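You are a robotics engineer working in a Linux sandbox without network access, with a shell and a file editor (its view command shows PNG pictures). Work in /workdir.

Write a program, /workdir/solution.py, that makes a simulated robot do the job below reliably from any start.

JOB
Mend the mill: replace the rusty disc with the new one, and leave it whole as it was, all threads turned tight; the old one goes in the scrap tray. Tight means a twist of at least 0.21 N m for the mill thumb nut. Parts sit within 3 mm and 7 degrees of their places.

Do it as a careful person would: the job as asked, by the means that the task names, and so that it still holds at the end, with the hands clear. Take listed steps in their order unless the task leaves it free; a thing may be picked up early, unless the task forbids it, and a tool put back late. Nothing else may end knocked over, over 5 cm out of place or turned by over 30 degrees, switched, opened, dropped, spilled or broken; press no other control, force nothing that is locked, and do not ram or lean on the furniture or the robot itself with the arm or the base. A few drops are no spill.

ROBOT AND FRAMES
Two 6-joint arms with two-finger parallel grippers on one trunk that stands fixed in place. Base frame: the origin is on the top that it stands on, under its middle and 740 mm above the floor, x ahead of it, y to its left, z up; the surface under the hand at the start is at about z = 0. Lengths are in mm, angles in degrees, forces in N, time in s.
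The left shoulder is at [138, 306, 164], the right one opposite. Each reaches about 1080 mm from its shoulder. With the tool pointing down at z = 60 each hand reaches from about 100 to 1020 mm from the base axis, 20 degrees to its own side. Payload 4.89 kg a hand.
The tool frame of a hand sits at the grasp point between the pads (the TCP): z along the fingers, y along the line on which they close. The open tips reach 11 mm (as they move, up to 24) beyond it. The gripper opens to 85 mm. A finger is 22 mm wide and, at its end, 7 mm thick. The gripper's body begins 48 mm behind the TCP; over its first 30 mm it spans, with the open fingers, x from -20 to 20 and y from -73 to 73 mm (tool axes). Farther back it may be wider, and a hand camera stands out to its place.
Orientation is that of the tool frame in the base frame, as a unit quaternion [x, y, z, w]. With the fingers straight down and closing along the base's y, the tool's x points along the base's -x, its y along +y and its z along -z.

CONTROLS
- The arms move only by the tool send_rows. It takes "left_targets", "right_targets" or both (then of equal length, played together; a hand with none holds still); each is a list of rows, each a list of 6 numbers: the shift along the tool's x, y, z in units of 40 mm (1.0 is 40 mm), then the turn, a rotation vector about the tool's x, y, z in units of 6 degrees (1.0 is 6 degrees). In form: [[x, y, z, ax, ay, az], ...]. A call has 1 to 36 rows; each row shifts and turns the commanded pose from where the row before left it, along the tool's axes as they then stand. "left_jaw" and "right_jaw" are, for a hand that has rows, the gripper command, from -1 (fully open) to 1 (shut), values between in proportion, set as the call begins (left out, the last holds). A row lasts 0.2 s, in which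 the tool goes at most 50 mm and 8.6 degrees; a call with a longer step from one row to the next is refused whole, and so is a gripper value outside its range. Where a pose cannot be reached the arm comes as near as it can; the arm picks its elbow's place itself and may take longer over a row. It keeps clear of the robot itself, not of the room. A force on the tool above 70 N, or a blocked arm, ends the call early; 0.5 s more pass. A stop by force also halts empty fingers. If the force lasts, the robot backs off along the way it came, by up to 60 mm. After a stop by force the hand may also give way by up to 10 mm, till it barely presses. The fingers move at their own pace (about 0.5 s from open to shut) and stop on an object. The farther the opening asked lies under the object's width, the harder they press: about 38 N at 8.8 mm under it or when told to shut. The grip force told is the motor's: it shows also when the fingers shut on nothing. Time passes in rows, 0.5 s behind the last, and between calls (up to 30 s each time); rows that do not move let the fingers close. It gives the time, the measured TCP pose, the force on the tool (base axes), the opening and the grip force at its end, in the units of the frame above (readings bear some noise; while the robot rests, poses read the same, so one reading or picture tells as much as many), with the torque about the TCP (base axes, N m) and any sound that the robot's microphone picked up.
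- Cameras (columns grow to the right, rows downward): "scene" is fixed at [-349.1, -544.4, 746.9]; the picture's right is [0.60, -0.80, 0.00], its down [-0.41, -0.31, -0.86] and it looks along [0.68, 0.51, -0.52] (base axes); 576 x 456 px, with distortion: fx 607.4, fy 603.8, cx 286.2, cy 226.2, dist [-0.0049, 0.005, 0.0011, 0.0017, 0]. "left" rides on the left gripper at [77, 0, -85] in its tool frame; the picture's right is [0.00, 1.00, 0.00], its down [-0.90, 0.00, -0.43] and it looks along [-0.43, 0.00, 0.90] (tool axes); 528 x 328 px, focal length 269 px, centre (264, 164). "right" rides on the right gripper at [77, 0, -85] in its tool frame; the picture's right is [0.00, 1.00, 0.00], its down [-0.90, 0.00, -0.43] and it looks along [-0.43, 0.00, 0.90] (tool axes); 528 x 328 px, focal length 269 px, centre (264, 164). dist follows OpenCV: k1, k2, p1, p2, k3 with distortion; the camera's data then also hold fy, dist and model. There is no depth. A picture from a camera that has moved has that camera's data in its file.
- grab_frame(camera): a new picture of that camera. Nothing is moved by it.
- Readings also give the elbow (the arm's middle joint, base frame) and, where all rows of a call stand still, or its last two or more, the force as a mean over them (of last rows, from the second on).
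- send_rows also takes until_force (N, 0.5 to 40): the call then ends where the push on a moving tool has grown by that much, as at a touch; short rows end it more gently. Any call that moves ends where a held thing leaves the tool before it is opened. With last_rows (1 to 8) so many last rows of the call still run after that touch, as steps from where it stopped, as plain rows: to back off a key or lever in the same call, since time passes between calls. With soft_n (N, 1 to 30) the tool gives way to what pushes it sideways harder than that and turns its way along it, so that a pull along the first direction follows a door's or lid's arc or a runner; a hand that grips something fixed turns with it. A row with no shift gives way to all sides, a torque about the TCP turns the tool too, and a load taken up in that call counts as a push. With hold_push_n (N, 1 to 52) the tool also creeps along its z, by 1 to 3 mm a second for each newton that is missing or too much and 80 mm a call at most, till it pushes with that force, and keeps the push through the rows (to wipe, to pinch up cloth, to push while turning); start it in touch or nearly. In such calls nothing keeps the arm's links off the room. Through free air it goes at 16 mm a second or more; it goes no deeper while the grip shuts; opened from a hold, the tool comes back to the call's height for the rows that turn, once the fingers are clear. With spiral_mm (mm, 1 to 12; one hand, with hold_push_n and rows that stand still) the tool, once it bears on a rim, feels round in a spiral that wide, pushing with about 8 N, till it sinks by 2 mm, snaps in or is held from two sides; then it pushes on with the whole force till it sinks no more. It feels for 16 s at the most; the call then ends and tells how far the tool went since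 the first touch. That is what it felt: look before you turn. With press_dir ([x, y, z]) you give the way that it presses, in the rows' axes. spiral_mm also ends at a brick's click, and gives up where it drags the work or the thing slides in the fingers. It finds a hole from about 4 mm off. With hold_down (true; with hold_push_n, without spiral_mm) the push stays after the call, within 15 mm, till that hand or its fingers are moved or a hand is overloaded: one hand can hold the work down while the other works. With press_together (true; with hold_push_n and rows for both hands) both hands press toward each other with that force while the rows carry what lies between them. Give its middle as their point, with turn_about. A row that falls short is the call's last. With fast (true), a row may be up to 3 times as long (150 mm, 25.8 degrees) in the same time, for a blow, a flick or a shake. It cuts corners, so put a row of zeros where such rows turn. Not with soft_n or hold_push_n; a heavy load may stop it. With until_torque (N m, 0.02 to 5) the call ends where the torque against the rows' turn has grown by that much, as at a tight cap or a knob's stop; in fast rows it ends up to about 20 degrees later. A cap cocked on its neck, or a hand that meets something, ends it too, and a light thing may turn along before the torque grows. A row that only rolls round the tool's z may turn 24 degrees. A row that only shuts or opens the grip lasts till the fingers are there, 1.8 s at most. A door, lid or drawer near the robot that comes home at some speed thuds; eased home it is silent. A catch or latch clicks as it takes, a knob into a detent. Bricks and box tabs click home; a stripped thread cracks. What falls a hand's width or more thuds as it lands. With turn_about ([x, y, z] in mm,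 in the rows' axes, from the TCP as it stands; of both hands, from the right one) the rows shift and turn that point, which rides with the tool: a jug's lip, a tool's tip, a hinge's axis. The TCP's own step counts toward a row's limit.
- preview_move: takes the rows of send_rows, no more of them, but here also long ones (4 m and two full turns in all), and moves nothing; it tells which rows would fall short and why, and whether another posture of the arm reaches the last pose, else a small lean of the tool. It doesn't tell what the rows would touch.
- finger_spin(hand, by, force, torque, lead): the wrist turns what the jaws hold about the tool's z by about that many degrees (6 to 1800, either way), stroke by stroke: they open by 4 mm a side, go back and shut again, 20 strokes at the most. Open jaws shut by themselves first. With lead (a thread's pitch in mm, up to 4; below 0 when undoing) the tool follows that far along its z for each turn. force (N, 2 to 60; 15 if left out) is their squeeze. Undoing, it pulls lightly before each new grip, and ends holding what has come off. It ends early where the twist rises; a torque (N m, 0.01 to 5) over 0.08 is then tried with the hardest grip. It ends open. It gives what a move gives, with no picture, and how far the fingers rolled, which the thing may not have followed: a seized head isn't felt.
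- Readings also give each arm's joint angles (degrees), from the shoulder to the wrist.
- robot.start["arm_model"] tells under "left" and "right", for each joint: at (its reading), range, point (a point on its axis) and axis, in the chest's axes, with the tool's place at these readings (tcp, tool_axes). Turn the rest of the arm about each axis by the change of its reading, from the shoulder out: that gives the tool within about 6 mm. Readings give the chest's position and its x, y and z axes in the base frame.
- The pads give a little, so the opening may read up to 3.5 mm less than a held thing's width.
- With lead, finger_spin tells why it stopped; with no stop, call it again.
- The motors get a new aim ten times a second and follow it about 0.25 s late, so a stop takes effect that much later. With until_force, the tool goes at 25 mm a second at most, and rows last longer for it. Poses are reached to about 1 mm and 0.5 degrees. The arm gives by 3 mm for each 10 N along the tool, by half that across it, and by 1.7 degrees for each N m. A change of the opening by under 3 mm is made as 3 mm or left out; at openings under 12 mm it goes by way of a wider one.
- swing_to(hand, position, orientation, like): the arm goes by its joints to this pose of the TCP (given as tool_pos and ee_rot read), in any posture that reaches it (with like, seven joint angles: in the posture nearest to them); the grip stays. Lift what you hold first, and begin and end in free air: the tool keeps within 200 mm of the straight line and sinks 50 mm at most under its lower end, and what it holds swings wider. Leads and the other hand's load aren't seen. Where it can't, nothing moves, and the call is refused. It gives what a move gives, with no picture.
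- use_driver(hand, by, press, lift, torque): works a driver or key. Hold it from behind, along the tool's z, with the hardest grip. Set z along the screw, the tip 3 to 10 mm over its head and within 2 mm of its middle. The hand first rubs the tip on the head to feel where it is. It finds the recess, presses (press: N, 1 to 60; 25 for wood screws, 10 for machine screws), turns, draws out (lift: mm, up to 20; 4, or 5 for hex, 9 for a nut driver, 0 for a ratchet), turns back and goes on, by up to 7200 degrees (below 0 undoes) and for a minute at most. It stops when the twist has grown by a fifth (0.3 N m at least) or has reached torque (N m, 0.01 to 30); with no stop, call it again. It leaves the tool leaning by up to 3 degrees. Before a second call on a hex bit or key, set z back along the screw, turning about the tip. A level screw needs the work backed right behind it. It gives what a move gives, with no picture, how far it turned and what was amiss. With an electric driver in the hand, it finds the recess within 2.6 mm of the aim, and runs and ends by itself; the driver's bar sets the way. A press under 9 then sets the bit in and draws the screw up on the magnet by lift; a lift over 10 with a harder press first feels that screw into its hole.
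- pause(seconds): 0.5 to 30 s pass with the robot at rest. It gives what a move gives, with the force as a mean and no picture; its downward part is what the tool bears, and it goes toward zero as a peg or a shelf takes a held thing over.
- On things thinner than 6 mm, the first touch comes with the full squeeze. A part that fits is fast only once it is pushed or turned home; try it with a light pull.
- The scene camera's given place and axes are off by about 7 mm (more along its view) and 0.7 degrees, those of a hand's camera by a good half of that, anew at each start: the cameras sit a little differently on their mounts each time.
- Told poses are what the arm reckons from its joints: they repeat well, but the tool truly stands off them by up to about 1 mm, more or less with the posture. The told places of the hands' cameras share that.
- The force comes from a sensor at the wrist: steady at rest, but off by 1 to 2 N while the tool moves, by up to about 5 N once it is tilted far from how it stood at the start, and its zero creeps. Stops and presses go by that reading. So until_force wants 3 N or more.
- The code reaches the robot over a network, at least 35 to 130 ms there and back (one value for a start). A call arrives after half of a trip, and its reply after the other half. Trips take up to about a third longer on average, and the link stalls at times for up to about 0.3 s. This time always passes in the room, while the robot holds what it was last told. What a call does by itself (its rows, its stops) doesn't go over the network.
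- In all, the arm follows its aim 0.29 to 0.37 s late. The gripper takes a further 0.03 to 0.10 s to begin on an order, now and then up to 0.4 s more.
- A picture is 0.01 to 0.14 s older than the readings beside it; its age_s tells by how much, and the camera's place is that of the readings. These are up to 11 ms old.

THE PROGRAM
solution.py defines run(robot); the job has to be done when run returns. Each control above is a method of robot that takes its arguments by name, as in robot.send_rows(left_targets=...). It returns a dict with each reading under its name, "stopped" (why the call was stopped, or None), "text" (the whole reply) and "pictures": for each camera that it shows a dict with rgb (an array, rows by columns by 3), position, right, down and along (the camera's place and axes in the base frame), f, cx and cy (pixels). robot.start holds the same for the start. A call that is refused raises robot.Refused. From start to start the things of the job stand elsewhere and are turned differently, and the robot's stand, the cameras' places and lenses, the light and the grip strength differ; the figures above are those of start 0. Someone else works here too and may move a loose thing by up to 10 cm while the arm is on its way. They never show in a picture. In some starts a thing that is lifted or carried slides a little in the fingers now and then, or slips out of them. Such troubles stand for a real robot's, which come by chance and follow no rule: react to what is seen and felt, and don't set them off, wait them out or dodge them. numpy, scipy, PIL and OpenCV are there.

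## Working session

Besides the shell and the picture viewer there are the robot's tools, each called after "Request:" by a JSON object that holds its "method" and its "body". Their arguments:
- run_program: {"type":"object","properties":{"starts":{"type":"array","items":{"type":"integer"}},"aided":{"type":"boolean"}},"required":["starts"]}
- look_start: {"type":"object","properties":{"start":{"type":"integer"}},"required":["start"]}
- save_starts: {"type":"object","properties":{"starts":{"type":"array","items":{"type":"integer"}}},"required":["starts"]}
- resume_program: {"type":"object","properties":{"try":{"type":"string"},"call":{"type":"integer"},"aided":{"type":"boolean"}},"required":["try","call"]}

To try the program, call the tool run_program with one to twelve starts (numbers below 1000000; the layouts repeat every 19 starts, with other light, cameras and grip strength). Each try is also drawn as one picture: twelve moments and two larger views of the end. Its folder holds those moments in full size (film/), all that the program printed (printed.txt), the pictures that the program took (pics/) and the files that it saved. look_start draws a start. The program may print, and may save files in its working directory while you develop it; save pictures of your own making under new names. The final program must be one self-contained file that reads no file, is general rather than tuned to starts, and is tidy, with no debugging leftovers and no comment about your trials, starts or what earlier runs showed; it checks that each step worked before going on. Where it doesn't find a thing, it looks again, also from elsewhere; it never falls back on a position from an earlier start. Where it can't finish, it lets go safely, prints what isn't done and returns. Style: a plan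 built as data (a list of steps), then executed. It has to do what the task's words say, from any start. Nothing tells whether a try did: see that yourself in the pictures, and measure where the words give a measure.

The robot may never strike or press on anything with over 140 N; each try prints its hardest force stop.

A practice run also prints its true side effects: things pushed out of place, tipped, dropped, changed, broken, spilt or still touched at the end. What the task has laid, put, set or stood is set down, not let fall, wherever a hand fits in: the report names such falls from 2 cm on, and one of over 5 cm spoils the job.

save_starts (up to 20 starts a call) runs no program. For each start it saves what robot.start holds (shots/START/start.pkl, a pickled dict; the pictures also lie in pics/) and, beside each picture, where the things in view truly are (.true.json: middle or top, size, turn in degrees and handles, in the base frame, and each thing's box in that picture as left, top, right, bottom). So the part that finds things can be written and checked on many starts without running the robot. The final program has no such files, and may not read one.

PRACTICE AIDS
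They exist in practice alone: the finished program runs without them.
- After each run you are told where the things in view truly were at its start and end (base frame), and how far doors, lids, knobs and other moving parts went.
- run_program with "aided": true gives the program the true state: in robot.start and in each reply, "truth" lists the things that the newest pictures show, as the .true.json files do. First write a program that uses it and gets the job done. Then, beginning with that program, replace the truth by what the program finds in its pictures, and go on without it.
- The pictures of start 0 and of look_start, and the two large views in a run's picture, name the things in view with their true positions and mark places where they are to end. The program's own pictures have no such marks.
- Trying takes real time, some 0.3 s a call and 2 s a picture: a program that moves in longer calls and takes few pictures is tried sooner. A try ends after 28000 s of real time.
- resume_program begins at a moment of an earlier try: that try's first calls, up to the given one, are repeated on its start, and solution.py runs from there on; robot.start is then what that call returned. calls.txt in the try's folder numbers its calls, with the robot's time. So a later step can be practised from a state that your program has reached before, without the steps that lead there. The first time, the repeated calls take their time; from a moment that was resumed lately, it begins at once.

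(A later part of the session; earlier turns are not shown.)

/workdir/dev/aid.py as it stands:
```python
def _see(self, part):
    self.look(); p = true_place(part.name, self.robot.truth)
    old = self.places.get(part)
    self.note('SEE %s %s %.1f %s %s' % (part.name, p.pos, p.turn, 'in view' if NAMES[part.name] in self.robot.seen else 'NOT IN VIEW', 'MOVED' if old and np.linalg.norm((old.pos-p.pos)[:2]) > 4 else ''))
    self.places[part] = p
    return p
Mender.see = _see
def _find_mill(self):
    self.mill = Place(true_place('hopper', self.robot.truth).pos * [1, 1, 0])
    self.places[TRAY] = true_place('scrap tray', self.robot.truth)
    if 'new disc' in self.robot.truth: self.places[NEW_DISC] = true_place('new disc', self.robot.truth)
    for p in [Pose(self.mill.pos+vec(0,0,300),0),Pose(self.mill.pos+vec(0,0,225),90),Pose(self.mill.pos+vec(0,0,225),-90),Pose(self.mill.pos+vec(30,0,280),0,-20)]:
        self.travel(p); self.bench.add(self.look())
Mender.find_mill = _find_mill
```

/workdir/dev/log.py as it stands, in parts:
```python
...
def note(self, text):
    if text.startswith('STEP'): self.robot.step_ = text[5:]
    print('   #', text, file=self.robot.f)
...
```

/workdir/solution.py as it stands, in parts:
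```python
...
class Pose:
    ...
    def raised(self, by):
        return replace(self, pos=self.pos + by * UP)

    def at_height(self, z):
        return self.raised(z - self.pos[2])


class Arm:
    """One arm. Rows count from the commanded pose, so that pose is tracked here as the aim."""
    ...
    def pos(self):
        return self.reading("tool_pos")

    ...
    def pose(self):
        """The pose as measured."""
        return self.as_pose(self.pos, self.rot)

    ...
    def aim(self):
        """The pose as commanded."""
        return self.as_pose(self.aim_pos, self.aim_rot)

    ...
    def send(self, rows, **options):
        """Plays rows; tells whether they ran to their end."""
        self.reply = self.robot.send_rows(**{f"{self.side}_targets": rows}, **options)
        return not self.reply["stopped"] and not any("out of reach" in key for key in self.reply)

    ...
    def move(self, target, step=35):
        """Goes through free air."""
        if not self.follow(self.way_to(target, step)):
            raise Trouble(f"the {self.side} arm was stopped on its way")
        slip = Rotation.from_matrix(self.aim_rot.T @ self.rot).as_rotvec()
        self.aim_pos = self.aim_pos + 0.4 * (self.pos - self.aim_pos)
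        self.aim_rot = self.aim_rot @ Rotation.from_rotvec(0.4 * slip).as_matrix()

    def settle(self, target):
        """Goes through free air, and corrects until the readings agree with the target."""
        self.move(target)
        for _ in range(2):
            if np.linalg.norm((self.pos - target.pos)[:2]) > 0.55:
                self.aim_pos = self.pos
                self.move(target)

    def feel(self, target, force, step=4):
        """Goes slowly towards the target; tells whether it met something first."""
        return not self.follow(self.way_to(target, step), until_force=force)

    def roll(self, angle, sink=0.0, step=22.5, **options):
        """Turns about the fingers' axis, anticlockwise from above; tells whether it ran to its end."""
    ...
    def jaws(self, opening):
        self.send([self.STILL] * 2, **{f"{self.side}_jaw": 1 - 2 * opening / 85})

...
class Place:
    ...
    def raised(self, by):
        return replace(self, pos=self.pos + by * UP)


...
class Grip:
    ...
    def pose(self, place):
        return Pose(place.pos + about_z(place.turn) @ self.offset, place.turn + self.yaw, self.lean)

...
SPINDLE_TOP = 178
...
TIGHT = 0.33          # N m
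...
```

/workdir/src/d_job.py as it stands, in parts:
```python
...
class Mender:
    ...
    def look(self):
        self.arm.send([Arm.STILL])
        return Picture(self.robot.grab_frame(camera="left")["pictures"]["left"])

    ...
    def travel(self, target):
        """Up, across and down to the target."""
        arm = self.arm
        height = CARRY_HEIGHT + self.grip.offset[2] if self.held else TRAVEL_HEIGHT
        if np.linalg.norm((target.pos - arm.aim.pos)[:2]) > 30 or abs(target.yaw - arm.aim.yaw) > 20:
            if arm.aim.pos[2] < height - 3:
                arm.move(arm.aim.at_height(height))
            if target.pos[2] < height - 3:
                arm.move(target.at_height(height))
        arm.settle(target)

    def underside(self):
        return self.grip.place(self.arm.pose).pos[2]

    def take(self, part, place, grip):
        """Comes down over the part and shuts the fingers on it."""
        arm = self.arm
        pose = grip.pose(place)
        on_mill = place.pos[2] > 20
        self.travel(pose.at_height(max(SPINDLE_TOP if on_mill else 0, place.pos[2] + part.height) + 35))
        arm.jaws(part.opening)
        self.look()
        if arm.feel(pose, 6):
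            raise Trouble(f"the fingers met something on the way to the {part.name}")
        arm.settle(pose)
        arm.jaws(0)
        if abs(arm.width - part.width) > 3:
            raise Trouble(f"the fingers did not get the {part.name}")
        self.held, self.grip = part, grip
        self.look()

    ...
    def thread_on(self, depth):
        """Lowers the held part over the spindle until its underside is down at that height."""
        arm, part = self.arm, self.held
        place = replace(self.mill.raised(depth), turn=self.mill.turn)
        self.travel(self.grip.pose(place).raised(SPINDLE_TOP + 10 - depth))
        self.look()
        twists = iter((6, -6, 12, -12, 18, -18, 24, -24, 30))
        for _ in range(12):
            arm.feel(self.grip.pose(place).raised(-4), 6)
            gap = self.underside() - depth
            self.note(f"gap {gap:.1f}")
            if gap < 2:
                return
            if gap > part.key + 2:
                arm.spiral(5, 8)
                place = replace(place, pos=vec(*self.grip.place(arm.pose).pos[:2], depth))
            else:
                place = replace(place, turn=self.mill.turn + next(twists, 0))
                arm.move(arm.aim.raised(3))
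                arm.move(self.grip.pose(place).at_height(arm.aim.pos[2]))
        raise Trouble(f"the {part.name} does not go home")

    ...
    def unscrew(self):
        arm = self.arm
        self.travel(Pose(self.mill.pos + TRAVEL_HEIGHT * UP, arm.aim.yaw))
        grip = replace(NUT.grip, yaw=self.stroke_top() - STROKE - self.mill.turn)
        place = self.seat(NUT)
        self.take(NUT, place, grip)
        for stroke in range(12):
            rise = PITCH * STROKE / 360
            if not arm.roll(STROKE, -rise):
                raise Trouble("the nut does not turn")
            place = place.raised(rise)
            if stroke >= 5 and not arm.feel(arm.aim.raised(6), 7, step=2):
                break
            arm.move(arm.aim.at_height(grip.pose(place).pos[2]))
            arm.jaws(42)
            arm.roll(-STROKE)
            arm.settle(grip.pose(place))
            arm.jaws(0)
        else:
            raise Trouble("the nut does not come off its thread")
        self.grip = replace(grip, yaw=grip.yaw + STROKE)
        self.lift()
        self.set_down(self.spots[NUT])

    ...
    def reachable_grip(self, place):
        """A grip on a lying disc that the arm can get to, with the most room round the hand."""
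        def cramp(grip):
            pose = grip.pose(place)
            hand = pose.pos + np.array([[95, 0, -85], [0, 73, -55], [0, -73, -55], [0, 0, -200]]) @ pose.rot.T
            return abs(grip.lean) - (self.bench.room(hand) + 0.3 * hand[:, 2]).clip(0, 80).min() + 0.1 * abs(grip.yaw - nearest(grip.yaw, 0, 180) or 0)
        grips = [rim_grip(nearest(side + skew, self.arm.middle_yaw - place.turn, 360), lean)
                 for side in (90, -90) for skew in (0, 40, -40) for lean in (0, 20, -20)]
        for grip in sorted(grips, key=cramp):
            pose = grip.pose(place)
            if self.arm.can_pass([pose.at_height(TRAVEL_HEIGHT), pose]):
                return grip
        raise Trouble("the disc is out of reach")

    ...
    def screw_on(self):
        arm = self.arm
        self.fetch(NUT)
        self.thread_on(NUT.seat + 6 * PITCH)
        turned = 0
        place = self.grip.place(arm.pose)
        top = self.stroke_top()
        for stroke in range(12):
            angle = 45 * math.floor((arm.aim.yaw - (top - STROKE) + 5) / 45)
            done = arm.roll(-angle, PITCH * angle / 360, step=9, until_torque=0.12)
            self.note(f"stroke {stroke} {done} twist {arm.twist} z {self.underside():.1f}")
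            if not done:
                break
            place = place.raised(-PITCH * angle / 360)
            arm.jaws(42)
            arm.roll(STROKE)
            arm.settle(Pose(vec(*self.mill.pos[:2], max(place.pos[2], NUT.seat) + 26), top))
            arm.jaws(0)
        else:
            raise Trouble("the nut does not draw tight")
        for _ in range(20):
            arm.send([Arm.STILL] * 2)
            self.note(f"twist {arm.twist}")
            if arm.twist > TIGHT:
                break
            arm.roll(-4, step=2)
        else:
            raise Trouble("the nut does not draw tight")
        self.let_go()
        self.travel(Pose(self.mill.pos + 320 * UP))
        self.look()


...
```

View /workdir/runs/017_start12/film.png

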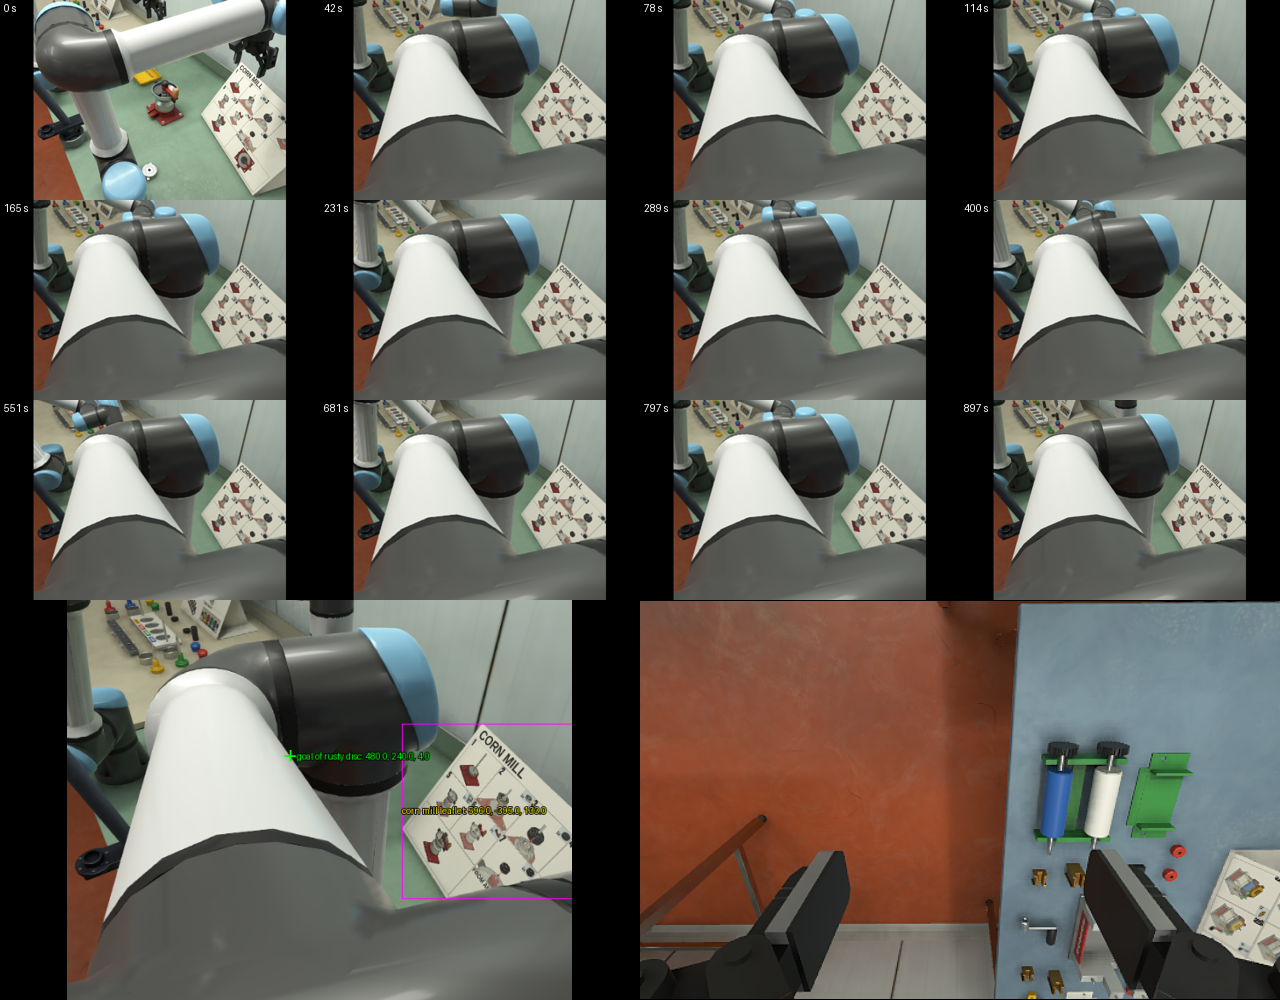

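```bash
cd /workdir && sed 's/send<//; s/follow<//' runs/017_start12/log.txt | cut -c1-210 > v/l.txt; grep -n -A9 'p053' v/l.txt; grep -A42 'p088' v/l.txt; tail -50 v/l.txt | head -42; grep -B14 'p012' v/l.txt; grep -E 'gap|grip|stroke' runs/017_start0/log.txt; ls -la --time-style=full-iso runs/017_start12/ | sed -n '4,6p;90,100p'
```

```text
343:327 PIC p053 ['look', 'thread_on'] HELD new disc off(tool-level) [0.5 0.  0. ] turn 1.1 tilt 0
344-328 t502 feel [420.3, -55.5, 185.8] yaw -90.1 tilt 33.1 F [-0.4, 0.9, -4.0] T 0.01 w 56.0 stopped in row 9 (left hand): the force on the tool changed by as much as was asked; the commanded pose now lies on the 
345-   # gap 115.3
346-329 t515 spiral<thread_on [420.2, -55.3, 106.4] yaw -90.1 tilt 33.1 F [-0.9, 1.0, -4.4] T 0.04 w 56.0  
347-330 t518 feel [420.2, -55.1, 70.8] yaw -90.1 tilt 33.2 F [-0.4, 0.6, -2.7] T 0.02 w 56.0 stopped in row 10 (left hand): the force on the tool changed by as much as was asked; the commanded pose now lies on the 
348-   # gap 0.3
349-331 t519 move [420.2, -55.3, 70.9] yaw -90.1 tilt 33.1 F [-0.3, 0.4, -3.9] T 0.02 w 56.0  
350-332 t520 jaws<let_go [420.3, -55.4, 70.9] yaw -90.1 tilt 32.9 F [-0.6, 0.3, -0.3] T 0.05 w 72.4  
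351-333 t522 move [420.6, -55.1, 223.4] yaw -90.0 tilt 33.0 F [-1.0, -0.1, -1.6] T 0.06 w 72.4  
352-334 t523 look<let_go [420.7, -55.2, 223.6] yaw -90.0 tilt 33.0 F [-1.0, 0.0, -1.6] T 0.06 w 72.4  
496 PIC p088 ['look', 'thread_on'] HELD thumb nut off(tool-level) [ 0.4 -0.2 -0.1] turn -0.1 tilt 0
497 t735 feel [419.8, -60.4, 195.3] yaw 67.6 tilt 0.3 F [-0.7, -0.7, 1.2] T -0.01 w 28.7 stopped in row 6 (left hand): the force on the tool changed by as much as was asked; the commanded pose now lies on the r
   # gap -0.2
498 t740 roll<screw_on [420.6, -59.9, 194.6] yaw -157.7 tilt 0.1 F [3.6, 0.2, -1.3] T 0.04 w 28.7  
   # stroke 0 True twist 0.04 z 168.6
499 t742 jaws<screw_on [420.6, -59.9, 194.5] yaw -158.0 tilt 0.2 F [0.0, -1.3, 1.0] T 0.01 w 41.6  
500 t746 roll<screw_on [419.4, -60.4, 195.3] yaw 112.4 tilt 0.0 F [-0.3, 0.4, 1.3] T 0.0 w 41.6  
501 t747 move [419.4, -60.4, 195.3] yaw 112.4 tilt 0.0 F [-0.4, -0.3, 1.2] T 0.0 w 41.6  
502 t748 move [419.8, -59.5, 194.2] yaw 112.4 tilt 0.0 F [-0.2, 0.5, 1.3] T 0.0 w 41.6  
503 t749 jaws<screw_on [419.7, -59.6, 194.3] yaw 112.4 tilt 0.1 F [-0.8, -0.2, 1.7] T 0.02 w 28.7  
504 t756 roll<screw_on [419.5, -60.0, 193.3] yaw -157.9 tilt 0.0 F [-1.6, -4.1, 1.1] T 0.05 w 28.7  
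   # stroke 1 True twist 0.05 z 167.3
505 t758 jaws<screw_on [420.2, -59.5, 194.7] yaw -157.4 tilt 0.0 F [-1.0, -0.9, 0.6] T -0.01 w 42.3  
506 t761 roll<screw_on [420.1, -59.6, 194.4] yaw 112.4 tilt 0.0 F [-0.3, -1.5, 0.5] T 0.02 w 42.3  
507 t762 move [420.1, -59.6, 194.3] yaw 112.4 tilt 0.0 F [-0.2, -1.6, 0.5] T 0.01 w 42.3  
508 t763 jaws<screw_on [419.9, -59.8, 194.5] yaw 112.4 tilt 0.1 F [-2.0, -2.7, 0.7] T 0.02 w 28.7  
509 t771 roll<screw_on [419.8, -60.1, 193.5] yaw -157.3 tilt 0.1 F [-0.4, -0.9, -1.5] T 0.01 w 28.7  
   # stroke 2 True twist 0.01 z 167.5
510 t773 jaws<screw_on [419.7, -60.1, 194.4] yaw -157.7 tilt 0.0 F [-1.0, -1.1, -0.1] T 0.0 w 42.0  
511 t777 roll<screw_on [419.8, -59.9, 194.4] yaw 112.4 tilt 0.4 F [-0.2, -0.8, 0.2] T 0.0 w 42.0  
512 t778 move [419.8, -59.9, 194.3] yaw 112.4 tilt 0.4 F [-0.4, -0.6, 0.5] T 0.01 w 42.0  
513 t780 jaws<screw_on [419.9, -59.9, 194.5] yaw 112.4 tilt 0.4 F [-0.3, -0.8, 1.0] T -0.01 w 28.7  
514 t788 roll<screw_on [420.2, -60.0, 193.7] yaw -157.5 tilt 0.0 F [0.1, -2.0, 0.6] T -0.01 w 28.7  
   # stroke 3 True twist -0.01 z 167.7
515 t791 jaws<screw_on [420.1, -60.1, 194.5] yaw -157.5 tilt 0.0 F [-0.2, -0.7, -0.5] T 0.0 w 42.0  
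516 t794 roll<screw_on [420.1, -60.2, 194.6] yaw 112.4 tilt 0.2 F [-1.7, -0.6, 0.3] T 0.01 w 42.0  
517 t795 move [420.2, -60.4, 193.3] yaw 112.4 tilt 0.2 F [-1.3, -0.2, 0.5] T 0.01 w 42.0  
518 t797 jaws<screw_on [420.3, -60.4, 193.4] yaw 112.4 tilt 0.1 F [-1.2, -0.4, 0.4] T 0.02 w 28.7  
519 t805 roll<screw_on [420.3, -59.6, 192.4] yaw -157.5 tilt 0.0 F [-0.3, -1.7, 0.7] T 0.0 w 28.7  
   # stroke 4 True twist 0.0 z 166.4
520 t808 jaws<screw_on [420.2, -59.8, 193.4] yaw -157.5 tilt 0.0 F [-0.3, -1.4, 0.4] T 0.0 w 42.0  
521 t811 roll<screw_on [420.2, -59.8, 193.6] yaw 112.3 tilt 0.2 F [0.0, -0.8, 0.5] T -0.01 w 42.0  
522 t812 move [420.1, -59.8, 193.5] yaw 112.3 tilt 0.2 F [0.0, -1.1, 0.6] T -0.01 w 42.0  
523 t813 jaws<screw_on [420.0, -59.9, 193.7] yaw 112.3 tilt 0.2 F [-0.6, -1.0, 1.2] T -0.01 w 28.7  
524 t823 roll<screw_on [420.4, -59.9, 192.7] yaw -157.5 tilt 0.3 F [-0.7, -1.0, 0.4] T 0.03 w 28.7  
   # stroke 5 True twist 0.03 z 166.7
525 t824 jaws<screw_on [420.4, -59.9, 192.6] yaw -157.6 tilt 0.3 F [-0.5, -0.9, 0.5] T 0.0 w 42.0  
526 t828 roll<screw_on [420.4, -60.0, 192.6] yaw 112.6 tilt 0.1 F [-0.2, -0.1, 0.2] T 0.01 w 42.0  
527 t829 move [420.2, -60.0, 191.9] yaw 112.6 tilt 0.1 F [0.1, -0.4, 0.2] T 0.01 w 42.0  
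528 t830 jaws<screw_on [420.2, -60.0, 192.0] yaw 112.6 tilt 0.1 F [-0.1, -1.0, 0.0] T 0.01 w 28.7  
529 t838 roll<screw_on [420.0, -59.7, 190.9] yaw -157.5 tilt 0.0 F [0.2, -1.0, 0.9] T 0.0 w 28.7  
   # stroke 6 True twist 0.0 z 164.9
530 t841 jaws<screw_on [420.2, -60.2, 191.8] yaw -157.5 tilt 0.0 F [-0.9, -1.8, 0.4] T 0.0 w 42.0  
528 t830 jaws<screw_on [420.2, -60.0, 192.0] yaw 112.6 tilt 0.1 F [-0.1, -1.0, 0.0] T 0.01 w 28.7  
529 t838 roll<screw_on [420.0, -59.7, 190.9] yaw -157.5 tilt 0.0 F [0.2, -1.0, 0.9] T 0.0 w 28.7  
   # stroke 6 True twist 0.0 z 164.9
530 t841 jaws<screw_on [420.2, -60.2, 191.8] yaw -157.5 tilt 0.0 F [-0.9, -1.8, 0.4] T 0.0 w 42.0  
531 t844 roll<screw_on [420.1, -60.2, 192.3] yaw 112.4 tilt 0.3 F [-0.8, -0.6, 0.7] T 0.02 w 42.0  
532 t845 move [420.0, -60.2, 191.0] yaw 112.4 tilt 0.3 F [-1.1, -0.5, 0.1] T 0.01 w 42.0  
533 t846 jaws<screw_on [420.2, -60.1, 191.1] yaw 112.3 tilt 0.3 F [-1.2, -0.9, 1.0] T 0.01 w 28.7  
534 t854 roll<screw_on [420.0, -59.9, 190.3] yaw -157.4 tilt 0.2 F [-0.7, 0.1, -0.2] T 0.02 w 28.7  
   # stroke 7 True twist 0.02 z 164.3
535 t856 jaws<screw_on [420.2, -59.9, 190.9] yaw -157.4 tilt 0.2 F [0.0, -0.5, -0.3] T 0.01 w 42.0  
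536 t860 roll<screw_on [420.2, -60.0, 190.5] yaw 112.4 tilt 0.1 F [-0.8, -1.2, 0.0] T 0.01 w 42.0  
537 t861 move [420.2, -60.0, 190.6] yaw 112.4 tilt 0.1 F [-0.7, -1.1, 0.0] T 0.01 w 42.0  
538 t862 jaws<screw_on [420.2, -60.1, 190.7] yaw 112.4 tilt 0.2 F [-1.1, -1.6, 0.3] T 0.01 w 28.7  
539 t864 roll<screw_on [420.1, -60.1, 190.6] yaw 66.4 tilt 0.2 F [-1.2, -0.6, -0.1] T -0.13 w 28.7 stopped in row 6 (left hand): the torque grew by the amount asked; the commanded pose is now the measured one 
   # stroke 8 False twist -0.13 z 164.6
540 t866 screw_on<run [420.1, -60.1, 190.6] yaw 66.7 tilt 0.1 F [1.3, -2.5, -0.6] T -0.07 w 28.7  
   # twist -0.07
541 t867 roll<screw_on [420.1, -60.1, 190.6] yaw 63.3 tilt 0.0 F [-1.2, 0.4, 1.3] T 0.17 w 28.7  
542 t868 screw_on<run [420.1, -60.1, 190.6] yaw 63.2 tilt 0.1 F [1.6, -1.9, 0.0] T 0.09 w 28.7  
   # twist 0.09
543 t869 roll<screw_on [420.1, -60.1, 190.6] yaw 59.5 tilt 0.0 F [1.1, -1.9, 1.2] T 0.16 w 28.7  
544 t871 screw_on<run [420.1, -60.1, 190.5] yaw 59.3 tilt 0.0 F [0.7, -1.0, 0.9] T 0.13 w 28.7  
   # twist 0.13
545 t872 roll<screw_on [420.1, -60.1, 190.5] yaw 55.5 tilt 0.0 F [-3.3, 0.8, 3.2] T 0.3 w 28.7  
546 t873 screw_on<run [420.1, -60.1, 190.5] yaw 55.3 tilt 0.0 F [-1.1, -0.4, 1.0] T 0.15 w 28.7  
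   # twist 0.15
547 t874 roll<screw_on [420.1, -60.1, 190.4] yaw 51.4 tilt 0.0 F [0.6, -2.4, 0.7] T 0.36 w 28.7  
548 t876 screw_on<run [420.1, -60.1, 190.4] yaw 51.1 tilt 0.0 F [-2.7, 0.0, 2.3] T 0.23 w 28.7  
   # twist 0.23
549 t877 roll<screw_on [419.8, -60.0, 190.4] yaw 47.6 tilt 0.0 F [-1.3, -0.9, 1.6] T 0.42 w 28.7  
550 t878 screw_on<run [419.8, -60.0, 190.4] yaw 47.3 tilt 0.0 F [-0.3, -1.3, 0.4] T 0.22 w 28.7  
   # twist 0.22
551 t879 roll<screw_on [419.8, -60.0, 190.3] yaw 43.9 tilt 0.1 F [-2.0, 0.7, 3.1] T 0.54 w 28.7  
552 t880 screw_on<run [419.8, -60.0, 190.3] yaw 43.5 tilt 0.1 F [-2.3, 0.7, 2.5] T 0.27 w 28.7  
   # twist 0.27
553 t882 roll<screw_on [419.8, -60.0, 190.2] yaw 40.0 tilt 0.1 F [-1.0, -0.5, 0.3] T 0.55 w 29.0  
554 t883 screw_on<run [419.7, -60.0, 190.2] yaw 39.6 tilt 0.1 F [1.2, -2.3, 0.0] T 0.28 w 29.0  
   # twist 0.28
555 t885 roll<screw_on [419.7, -60.0, 190.2] yaw 35.5 tilt 0.0 F [-0.2, -1.5, 0.0] T 0.46 w 29.0  
556 t886 screw_on<run [419.7, -60.0, 190.3] yaw 35.3 tilt 0.1 F [-1.2, -0.7, 0.4] T 0.41 w 29.0  
   # twist 0.41
557 t888 move [419.7, -60.0, 190.4] yaw 35.3 tilt 0.1 F [0.1, -2.6, -4.5] T 0.18 w 29.0  
99 t164 move [419.9, -60.3, 194.4] yaw -157.2 tilt 0.1 F [-0.5, 0.2, -0.5] T 0.0 w 42.3  
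100 t165 jaws<unscrew [419.8, -60.0, 194.5] yaw -157.2 tilt 0.1 F [-0.8, 1.4, 0.1] T 0.0 w 28.7  
101 t168 roll<unscrew [420.1, -59.8, 195.6] yaw 112.6 tilt 0.2 F [-0.4, 0.9, -0.5] T -0.04 w 28.7  
102 t170 feel [420.2, -59.9, 195.6] yaw 112.6 tilt 0.3 F [-0.4, 1.1, -0.2] T -0.02 w 28.7 stopped in row 3 (left hand): the force on the tool changed by as much as was asked; the commanded pose now lies on the 
103 t171 move [420.2, -59.8, 195.6] yaw 112.6 tilt 0.3 F [0.1, 0.5, -0.1] T -0.01 w 28.7  
104 t172 jaws<unscrew [420.1, -59.9, 195.6] yaw 112.6 tilt 0.4 F [0.4, 0.2, -0.4] T -0.02 w 42.0  
105 t176 roll<unscrew [420.0, -60.1, 195.5] yaw -157.5 tilt 0.2 F [-0.2, 0.2, 0.7] T -0.02 w 42.0  
106 t177 move [420.0, -60.0, 195.6] yaw -157.4 tilt 0.1 F [-0.3, 0.3, 1.0] T -0.01 w 42.0  
107 t178 jaws<unscrew [420.0, -60.0, 195.7] yaw -157.4 tilt 0.1 F [-0.2, 0.2, 1.1] T 0.0 w 28.7  
108 t182 roll<unscrew [419.8, -59.9, 196.5] yaw 112.4 tilt 0.1 F [0.5, -0.2, 0.7] T -0.02 w 28.7  
109 t183 feel [419.8, -60.1, 202.8] yaw 112.4 tilt 0.1 F [-0.1, 0.0, 0.4] T -0.01 w 28.7  
110 t184 feel [419.5, -59.9, 216.2] yaw 112.4 tilt 0.1 F [0.0, 0.3, -0.2] T -0.01 w 28.7  
111 t185 move [419.8, -60.1, 226.1] yaw 112.4 tilt 0.1 F [-0.4, 0.0, -0.1] T -0.01 w 28.7  
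112 t186 look<lift [419.8, -60.0, 226.2] yaw 112.4 tilt 0.1 F [-0.3, 0.1, -0.1] T -0.01 w 28.7  
113 PIC p012 ['look', 'lift'] HELD thumb nut off(tool-level) [-0.1 -0.2 -0.2] turn 0.1 tilt 0
   # grip Grip(offset=array([ 0. ,  0. , 21.7]), yaw=90, lean=0) Pose(pos=array([207. , -25. ,  21.7]), yaw=13.0, lean=0)
   # gap 45.6
   # gap -0.1
   # gap 100.1
   # gap 0.2
   # gap -0.6
   # gap -0.6
   # gap -0.4
   # gap -0.3
   # stroke 0 True twist 0.03 z 168.4
   # stroke 1 True twist 0.04 z 168.3
   # stroke 2 True twist 0.0 z 168.0
   # stroke 3 True twist 0.01 z 167.5
   # stroke 4 True twist -0.01 z 166.8
   # stroke 5 True twist 0.04 z 164.8
   # stroke 6 True twist 0.01 z 164.2
   # stroke 7 True twist 0.02 z 163.5
   # stroke 8 False twist -0.13 z 164.1
-rw-r--r--  1 agent agent   12346 1970-01-01 00:00:00.000000000 +0000 calls.txt
drwxr-xr-x  2 agent agent    4096 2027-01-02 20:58:19.878802657 +0000 film
-rw-r--r--  1 agent agent 1171886 1970-01-01 00:00:00.000000000 +0000 film.png
-rw-r--r--  1 agent agent  266803 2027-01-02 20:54:07.937483038 +0000 p083.pkl
-rw-r--r--  1 agent agent  255716 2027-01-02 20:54:12.246792213 +0000 p084.pkl
-rw-r--r--  1 agent agent  251992 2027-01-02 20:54:15.393581321 +0000 p085.pkl
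-rw-r--r--  1 agent agent  247933 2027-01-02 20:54:20.882035336 +0000 p086.pkl
-rw-r--r--  1 agent agent  270749 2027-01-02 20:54:24.925610689 +0000 p087.pkl
-rw-r--r--  1 agent agent  275153 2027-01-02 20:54:30.082116287 +0000 p088.pkl
-rw-r--r--  1 agent agent  281208 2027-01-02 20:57:56.498978117 +0000 p089.pkl
-rw-r--r--  1 agent agent  282550 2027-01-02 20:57:59.097038096 +0000 p090.pkl
drwxr-xr-x  2 agent agent   12288 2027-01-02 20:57:59.078232692 +0000 pics
-rw-r--r--  1 agent agent       0 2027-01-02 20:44:10.478380182 +0000 printed.txt
-rw-r--r--  1 agent agent   28705 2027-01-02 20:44:10.039626678 +0000 solution.py
```

```bash
cd /workdir && python3 - <<'E'
import re
s=open('src/d_job.py').read()
s=s.replace("""                arm.move(target.at_height(height))
        arm.settle(target)""","""                arm.move(target.at_height(height))
        arm.move(target)""")
s=s.replace("""        arm.jaws(part.opening)
        self.look()
        if arm.feel""","""        arm.jaws(part.opening)
        if arm.feel""")
s=s.replace("""        self.travel(self.grip.pose(place).raised(SPINDLE_TOP + 10 - depth))
        self.look()""","""        self.travel(self.grip.pose(place).raised(SPINDLE_TOP + 10 - depth))
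        arm.settle(self.grip.pose(place).raised(SPINDLE_TOP + 10 - depth))
        self.look()""")
s=s.replace("""            arm.feel(self.grip.pose(place).raised(-4), 6)
            gap""","""            entered = self.underside() < SPINDLE_TOP - 14
            arm.feel(self.grip.pose(place).raised(-4), 12 if entered else 6, step=5)
            gap""")
s=s.replace("""            if gap > part.key + 2:
""","""            if part.key + 2 < gap and self.underside() < SPINDLE_TOP - 14 and not entered:
                continue
            if gap > part.key + 2:
""")
s=s.replace("""            arm.send([Arm.STILL] * 2)
            self.note(f"twist {arm.twist}")
            if arm.twist > TIGHT:
                break
            arm.roll(-4, step=2)
""","""            arm.roll(-4, step=2)
            self.note(f"twist {arm.twist}")
            if arm.twist > TIGHT:
                break
""")
s=s.replace("step=9, until_torque=0.12","step=22.5 if stroke < 7 else 9, until_torque=0.12")
s=s.replace("skew in (0, 40, -40)","skew in (0, 35, -35)")
s=s.replace("""            arm.move(arm.aim.at_height(grip.pose(place).pos[2]))
            arm.jaws(42)""","""            arm.jaws(42)""")
open('src/d_job.py','w').write(s)
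E
cat src/*.py dev/log.py dev/aid.py > solution.py; python3 -c "import solution"
```

```text
(no output)
```

Request:
{"method": "run_program", "body": {"starts": [1,2,3,4,5,6,7,9,10,11,13,14], "aided": true}}

```text
start 1: the program ran to its end; ended at 812 s after 502 calls; force stops 0; side effects: none; picture: runs/018_start1/film.png
truly, at the start (base frame, mm): new disc middle [244.0, -193.0, 8.0], turned -52.0 degrees; feed auger middle [270.0, 40.0, 115.0], turned -90.0 degrees; corn hopper middle [270.0, 40.0, 89.0], turned -90.0 degrees; mill crank middle [270.0, 0.0, 170.0], turned -90.0 degrees; mill thumb nut middle [270.0, 40.0, 171.0], turned -90.0 degrees; scrap top [330.0, 340.0, 4.0], turned -90.0 degrees; corn mill leaflet middle [551.0, -181.0, 133.0], turned -96.0 degrees; scrap tray middle [330.0, 340.0, 13.0], turned -90.0 degrees
truly, at the end (base frame, mm): new disc middle [270.0, 40.0, 54.0], turned -90.0 degrees; mill runner middle [270.0, 39.0, 74.0], turned -90.0 degrees; feed auger middle [270.0, 40.0, 115.0], turned -91.0 degrees; corn hopper middle [271.0, 40.0, 89.0], turned -90.0 degrees; mill crank middle [270.0, 1.0, 170.0], turned -91.0 degrees; mill thumb nut middle [270.0, 40.0, 171.0], turned 161.0 degrees; rusty disc middle [330.0, 340.0, 12.0], turned -90.0 degrees; scrap top [330.0, 340.0, 4.0], turned -90.0 degrees; corn mill leaflet middle [551.0, -181.0, 133.0], turned -96.0 degrees; scrap tray middle [330.0, 340.0, 13.0], turned -90.0 degrees

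start 2: the program ran to its end; ended at 170 s after 101 calls; force stops 0; side effects: cm hopper is still touched; cm nut is still touched; picture: runs/018_start2/film.png
truly, at the start (base frame, mm): new disc middle [271.0, -240.0, 8.0], turned -38.0 degrees; mill runner middle [270.0, -110.0, 74.0], turned -90.0 degrees; feed auger middle [270.0, -110.0, 115.0], turned -90.0 degrees; corn hopper middle [270.0, -110.0, 89.0], turned -90.0 degrees; mill crank middle [270.0, -150.0, 170.0], turned -90.0 degrees; mill thumb nut middle [270.0, -110.0, 171.0], turned -90.0 degrees; corn mill leaflet middle [484.0, -380.0, 133.0], turned -91.0 degrees
truly, at the end (base frame, mm): new disc middle [271.0, -240.0, 8.0], turned -38.0 degrees; mill runner middle [270.0, -110.0, 74.0], turned -90.0 degrees; feed auger middle [270.0, -110.0, 115.0], turned -90.0 degrees; corn hopper middle [269.0, -111.0, 89.0], turned -90.0 degrees; mill crank middle [270.0, -150.0, 170.0], turned -90.0 degrees; mill thumb nut middle [341.0, 21.0, 24.0], turned 180.0 degrees; scrap tray middle [330.0, 190.0, 13.0], turned -90.0 degrees; corn mill leaflet middle [484.0, -380.0, 133.0], turned -91.0 degrees
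Stopped: the thumb nut did not come to rest. Not done: take off the thumb nut

start 3: the program ran to its end; ended at 190 s after 124 calls; force stops 0; side effects: cm crank is still touched; picture: runs/018_start3/film.png
truly, at the start (base frame, mm): new disc middle [323.0, -214.0, 8.0], turned -131.0 degrees; feed auger middle [220.0, -60.0, 115.0], turned -90.0 degrees; corn hopper middle [220.0, -60.0, 89.0], turned -90.0 degrees; mill crank middle [220.0, -100.0, 170.0], turned -90.0 degrees; mill thumb nut middle [220.0, -60.0, 171.0], turned -90.0 degrees; corn mill leaflet middle [506.0, -371.0, 133.0], turned -85.0 degrees; scrap tray middle [280.0, 240.0, 13.0], turned -90.0 degrees
truly, at the end (base frame, mm): feed auger middle [220.0, -60.0, 115.0], turned -90.0 degrees; corn hopper middle [220.0, -60.0, 89.0], turned -90.0 degrees; mill crank middle [260.0, 80.0, 26.0], turned -90.0 degrees; mill thumb nut middle [80.0, 70.0, 9.0], turned -180.0 degrees; scrap tray middle [280.0, 240.0, 13.0], turned -90.0 degrees
Stopped: the crank did not come to rest. Not done: take off the crank

start 4: the program ran to its end; ended at 325 s after 193 calls; force stops 0; side effects: cm runner is still touched; picture: runs/018_start4/film.png
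truly, at the start (base frame, mm): new disc middle [182.0, -216.0, 8.0], turned 33.0 degrees; mill runner middle [220.0, -60.0, 74.0], turned -90.0 degrees; feed auger middle [220.0, -60.0, 115.0], turned -90.0 degrees; corn hopper middle [220.0, -60.0, 89.0], turned -90.0 degrees; mill crank middle [220.0, -100.0, 170.0], turned -90.0 degrees; mill thumb nut middle [220.0, -60.0, 171.0], turned -90.0 degrees; scrap top [280.0, 240.0, 4.0], turned -90.0 degrees; corn mill leaflet middle [453.0, -319.0, 133.0], turned -109.0 degrees
truly, at the end (base frame, mm): new disc middle [182.0, -216.0, 8.0], turned 33.0 degrees; mill runner middle [110.0, 40.0, 83.0], turned -89.0 degrees; feed auger middle [500.0, 40.0, 38.0], turned -90.0 degrees; corn hopper middle [441.0, 338.0, 50.0], turned -90.0 degrees; mill crank middle [241.0, 91.0, 26.0], turned -90.0 degrees; mill thumb nut middle [310.0, 60.0, 9.0], turned -180.0 degrees; rusty disc middle [220.0, -60.0, 54.0], turned -90.0 degrees; scrap top [280.0, 240.0, 4.0], turned -90.0 degrees; scrap tray middle [280.0, 240.0, 13.0], turned -90.0 degrees
Stopped: the left arm was stopped on its way. Not done: take off the runner

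start 5: the program ran to its end; ended at 243 s after 152 calls; force stops 0; side effects: cm hopper is still touched; picture: runs/018_start5/film.png
truly, at the start (base frame, mm): new disc middle [365.0, -89.0, 8.0], turned -68.0 degrees; mill runner middle [370.0, 140.0, 74.0], turned -90.0 degrees; feed auger middle [370.0, 140.0, 115.0], turned -90.0 degrees; corn hopper middle [370.0, 140.0, 89.0], turned -90.0 degrees; mill crank middle [370.0, 100.0, 170.0], turned -90.0 degrees; mill thumb nut middle [370.0, 140.0, 171.0], turned -90.0 degrees; scrap top [430.0, 440.0, 4.0], turned -90.0 degrees; corn mill leaflet middle [630.0, -87.0, 133.0], turned -77.0 degrees; scrap tray middle [430.0, 440.0, 13.0], turned -90.0 degrees
truly, at the end (base frame, mm): new disc middle [365.0, -89.0, 8.0], turned -68.0 degrees; mill runner middle [370.0, 140.0, 74.0], turned -90.0 degrees; feed auger middle [370.0, 140.0, 115.0], turned -90.0 degrees; corn hopper middle [590.0, 541.0, 52.0], turned -90.0 degrees; mill crank middle [470.0, 219.0, 26.0], turned -90.0 degrees; mill thumb nut middle [371.0, 571.0, 9.0], turned 179.0 degrees; rusty disc middle [370.0, 140.0, 54.0], turned -90.0 degrees; scrap top [430.0, 440.0, 4.0], turned -90.0 degrees; scrap tray middle [430.0, 440.0, 13.0], turned -90.0 degrees
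Stopped: the hopper did not come to rest. Not done: take off the hopper

start 6: the program ran to its end; ended at 761 s after 510 calls; force stops 0; side effects: none; picture: runs/018_start6/film.png
truly, at the start (base frame, mm): new disc middle [243.0, -198.0, 8.0], turned 133.0 degrees; mill runner middle [370.0, -110.0, 74.0], turned -90.0 degrees; feed auger middle [370.0, -110.0, 115.0], turned -90.0 degrees; corn hopper middle [370.0, -110.0, 89.0], turned -90.0 degrees; mill crank middle [370.0, -150.0, 170.0], turned -90.0 degrees; mill thumb nut middle [370.0, -110.0, 171.0], turned -90.0 degrees; scrap top [430.0, 190.0, 4.0], turned -90.0 degrees; corn mill leaflet middle [656.0, -369.0, 133.0], turned -83.0 degrees; scrap tray middle [430.0, 190.0, 13.0], turned -90.0 degrees
truly, at the end (base frame, mm): new disc middle [370.0, -111.0, 54.0], turned 91.0 degrees; mill runner middle [370.0, -111.0, 74.0], turned -91.0 degrees; feed auger middle [370.0, -110.0, 115.0], turned -90.0 degrees; corn hopper middle [371.0, -110.0, 89.0], turned -90.0 degrees; mill crank middle [370.0, -149.0, 170.0], turned -91.0 degrees; mill thumb nut middle [370.0, -110.0, 171.0], turned 158.0 degrees; rusty disc middle [431.0, 190.0, 12.0], turned -90.0 degrees; scrap top [430.0, 190.0, 4.0], turned -90.0 degrees; scrap tray middle [430.0, 190.0, 13.0], turned -90.0 degrees; corn mill leaflet middle [656.0, -369.0, 133.0], turned -83.0 degrees

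start 7: the program ran to its end; ended at 725 s after 497 calls; force stops 0; side effects: none; picture: runs/018_start7/film.png
truly, at the start (base frame, mm): new disc middle [261.0, -34.0, 8.0], turned -80.0 degrees; mill runner middle [420.0, 40.0, 74.0], turned -90.0 degrees; feed auger middle [420.0, 40.0, 115.0], turned -90.0 degrees; corn hopper middle [420.0, 40.0, 89.0], turned -90.0 degrees; mill crank middle [420.0, 0.0, 170.0], turned -90.0 degrees; mill thumb nut middle [420.0, 40.0, 171.0], turned -90.0 degrees; scrap top [480.0, 340.0, 4.0], turned -90.0 degrees; scrap tray middle [480.0, 340.0, 13.0], turned -90.0 degrees; corn mill leaflet middle [680.0, -231.0, 133.0], turned -105.0 degrees
truly, at the end (base frame, mm): new disc middle [420.0, 39.0, 54.0], turned -90.0 degrees; mill runner middle [420.0, 40.0, 74.0], turned -90.0 degrees; feed auger middle [420.0, 40.0, 115.0], turned -90.0 degrees; corn hopper middle [421.0, 41.0, 89.0], turned -90.0 degrees; mill crank middle [420.0, 1.0, 170.0], turned -91.0 degrees; mill thumb nut middle [420.0, 40.0, 171.0], turned 162.0 degrees; rusty disc middle [479.0, 339.0, 12.0], turned -90.0 degrees; scrap top [480.0, 340.0, 4.0], turned -90.0 degrees; scrap tray middle [480.0, 340.0, 13.0], turned -90.0 degrees; corn mill leaflet middle [680.0, -231.0, 133.0], turned -105.0 degrees

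start 9: the program ran to its end; ended at 273 s after 167 calls; force stops 0; side effects: none; picture: runs/018_start9/film.png
truly, at the start (base frame, mm): new disc middle [190.0, -150.0, 8.0], turned -103.0 degrees; mill runner middle [420.0, 40.0, 74.0], turned -90.0 degrees; feed auger middle [420.0, 40.0, 115.0], turned -90.0 degrees; corn hopper middle [420.0, 40.0, 89.0], turned -90.0 degrees; mill crank middle [420.0, 0.0, 170.0], turned -90.0 degrees; mill thumb nut middle [420.0, 40.0, 171.0], turned -90.0 degrees; scrap top [480.0, 340.0, 4.0], turned -90.0 degrees; scrap tray middle [480.0, 340.0, 13.0], turned -90.0 degrees; corn mill leaflet middle [603.0, -275.0, 133.0], turned -85.0 degrees
truly, at the end (base frame, mm): new disc middle [190.0, -150.0, 8.0], turned -103.0 degrees; mill runner middle [420.0, 40.0, 74.0], turned -90.0 degrees; feed auger middle [420.0, 40.0, 115.0], turned -88.0 degrees; corn hopper middle [640.0, 440.0, 50.0], turned -90.0 degrees; mill crank middle [420.0, 180.0, 26.0], turned -90.0 degrees; rusty disc middle [420.0, 40.0, 54.0], turned -90.0 degrees; corn mill leaflet middle [603.0, -275.0, 133.0], turned -85.0 degrees
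Stopped: the auger does not come off. Not done: take off the auger

start 10: the program ran to its end; ended at 169 s after 107 calls; force stops 0; side effects: cm nut is still touched; corn mill leaflet is still touched; picture: runs/018_start10/film.png
truly, at the start (base frame, mm): new disc middle [287.0, 13.0, 8.0], turned 142.0 degrees; mill runner middle [420.0, 90.0, 74.0], turned -90.0 degrees; feed auger middle [420.0, 90.0, 115.0], turned -90.0 degrees; corn hopper middle [420.0, 90.0, 89.0], turned -90.0 degrees; mill crank middle [420.0, 50.0, 170.0], turned -90.0 degrees; mill thumb nut middle [420.0, 90.0, 171.0], turned -90.0 degrees; scrap top [480.0, 390.0, 4.0], turned -90.0 degrees; corn mill leaflet middle [702.0, -56.0, 133.0], turned -91.0 degrees; scrap tray middle [480.0, 390.0, 13.0], turned -90.0 degrees
truly, at the end (base frame, mm): corn hopper middle [420.0, 90.0, 89.0], turned -90.0 degrees; mill thumb nut middle [700.0, 207.0, 51.0], turned 178.0 degrees; scrap top [480.0, 390.0, 4.0], turned -90.0 degrees; corn mill leaflet middle [723.0, -54.0, 134.0], turned -95.0 degrees; scrap tray middle [480.0, 390.0, 13.0], turned -90.0 degrees
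Stopped: the thumb nut did not come to rest. Not done: take off the thumb nut

start 11: the program ran to its end; ended at 723 s after 495 calls; force stops 0; side effects: none; picture: runs/018_start11/film.png
truly, at the start (base frame, mm): new disc middle [200.0, 37.0, 8.0], turned 35.0 degrees; mill runner middle [420.0, 40.0, 74.0], turned -90.0 degrees; feed auger middle [420.0, 40.0, 115.0], turned -90.0 degrees; corn hopper middle [420.0, 40.0, 89.0], turned -90.0 degrees; mill crank middle [420.0, 0.0, 170.0], turned -90.0 degrees; mill thumb nut middle [420.0, 40.0, 171.0], turned -90.0 degrees; scrap top [480.0, 340.0, 4.0], turned -90.0 degrees; scrap tray middle [480.0, 340.0, 13.0], turned -90.0 degrees; corn mill leaflet middle [594.0, -211.0, 133.0], turned -91.0 degrees
truly, at the end (base frame, mm): new disc middle [420.0, 40.0, 54.0], turned -91.0 degrees; mill runner middle [420.0, 40.0, 74.0], turned -90.0 degrees; feed auger middle [420.0, 40.0, 115.0], turned -90.0 degrees; corn hopper middle [420.0, 42.0, 89.0], turned -90.0 degrees; mill crank middle [420.0, 1.0, 170.0], turned -90.0 degrees; mill thumb nut middle [420.0, 40.0, 171.0], turned 160.0 degrees; rusty disc middle [480.0, 340.0, 12.0], turned -90.0 degrees; scrap top [480.0, 340.0, 4.0], turned -90.0 degrees; corn mill leaflet middle [594.0, -211.0, 133.0], turned -91.0 degrees; scrap tray middle [480.0, 340.0, 13.0], turned -90.0 degrees

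start 13: the program ran to its end; ended at 166 s after 98 calls; force stops 0; side effects: cm nut is still touched; picture: runs/018_start13/film.png
truly, at the start (base frame, mm): new disc middle [144.0, 217.0, 8.0], turned -33.0 degrees; mill runner middle [270.0, 140.0, 74.0], turned -90.0 degrees; feed auger middle [270.0, 140.0, 115.0], turned -90.0 degrees; corn hopper middle [270.0, 140.0, 89.0], turned -90.0 degrees; mill crank middle [270.0, 100.0, 170.0], turned -90.0 degrees; mill thumb nut middle [270.0, 140.0, 171.0], turned -90.0 degrees; scrap top [330.0, 440.0, 4.0], turned -90.0 degrees; corn mill leaflet middle [510.0, -122.0, 133.0], turned -84.0 degrees; scrap tray middle [330.0, 440.0, 13.0], turned -90.0 degrees
truly, at the end (base frame, mm): new disc middle [144.0, 217.0, 8.0], turned -33.0 degrees; mill runner middle [270.0, 140.0, 74.0], turned -90.0 degrees; feed auger middle [270.0, 140.0, 115.0], turned -90.0 degrees; corn hopper middle [270.0, 140.0, 89.0], turned -90.0 degrees; mill crank middle [270.0, 100.0, 170.0], turned -90.0 degrees; mill thumb nut middle [265.0, 428.0, 210.0], turned 180.0 degrees; scrap top [330.0, 440.0, 4.0], turned -90.0 degrees; scrap tray middle [330.0, 440.0, 13.0], turned -90.0 degrees
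Stopped: the left arm was stopped on its way. Not done: take off the thumb nut

start 14: the program ran to its end; ended at 752 s after 495 calls; force stops 0; side effects: none; picture: runs/018_start14/film.png
truly, at the start (base frame, mm): new disc middle [139.0, -78.0, 8.0], turned -32.0 degrees; mill runner middle [320.0, 140.0, 74.0], turned -90.0 degrees; feed auger middle [320.0, 140.0, 115.0], turned -90.0 degrees; corn hopper middle [320.0, 140.0, 89.0], turned -90.0 degrees; mill crank middle [320.0, 100.0, 170.0], turned -90.0 degrees; mill thumb nut middle [320.0, 140.0, 171.0], turned -90.0 degrees; scrap top [380.0, 440.0, 4.0], turned -90.0 degrees; scrap tray middle [380.0, 440.0, 13.0], turned -90.0 degrees; corn mill leaflet middle [468.0, -224.0, 133.0], turned -103.0 degrees
truly, at the end (base frame, mm): new disc middle [320.0, 139.0, 54.0], turned -89.0 degrees; mill runner middle [320.0, 140.0, 74.0], turned -91.0 degrees; feed auger middle [320.0, 140.0, 115.0], turned -89.0 degrees; corn hopper middle [320.0, 140.0, 89.0], turned -90.0 degrees; mill crank middle [320.0, 101.0, 170.0], turned -91.0 degrees; mill thumb nut middle [320.0, 140.0, 171.0], turned 154.0 degrees; rusty disc middle [380.0, 440.0, 12.0], turned -90.0 degrees; scrap top [380.0, 440.0, 4.0], turned -90.0 degrees; scrap tray middle [380.0, 440.0, 13.0], turned -90.0 degrees
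```

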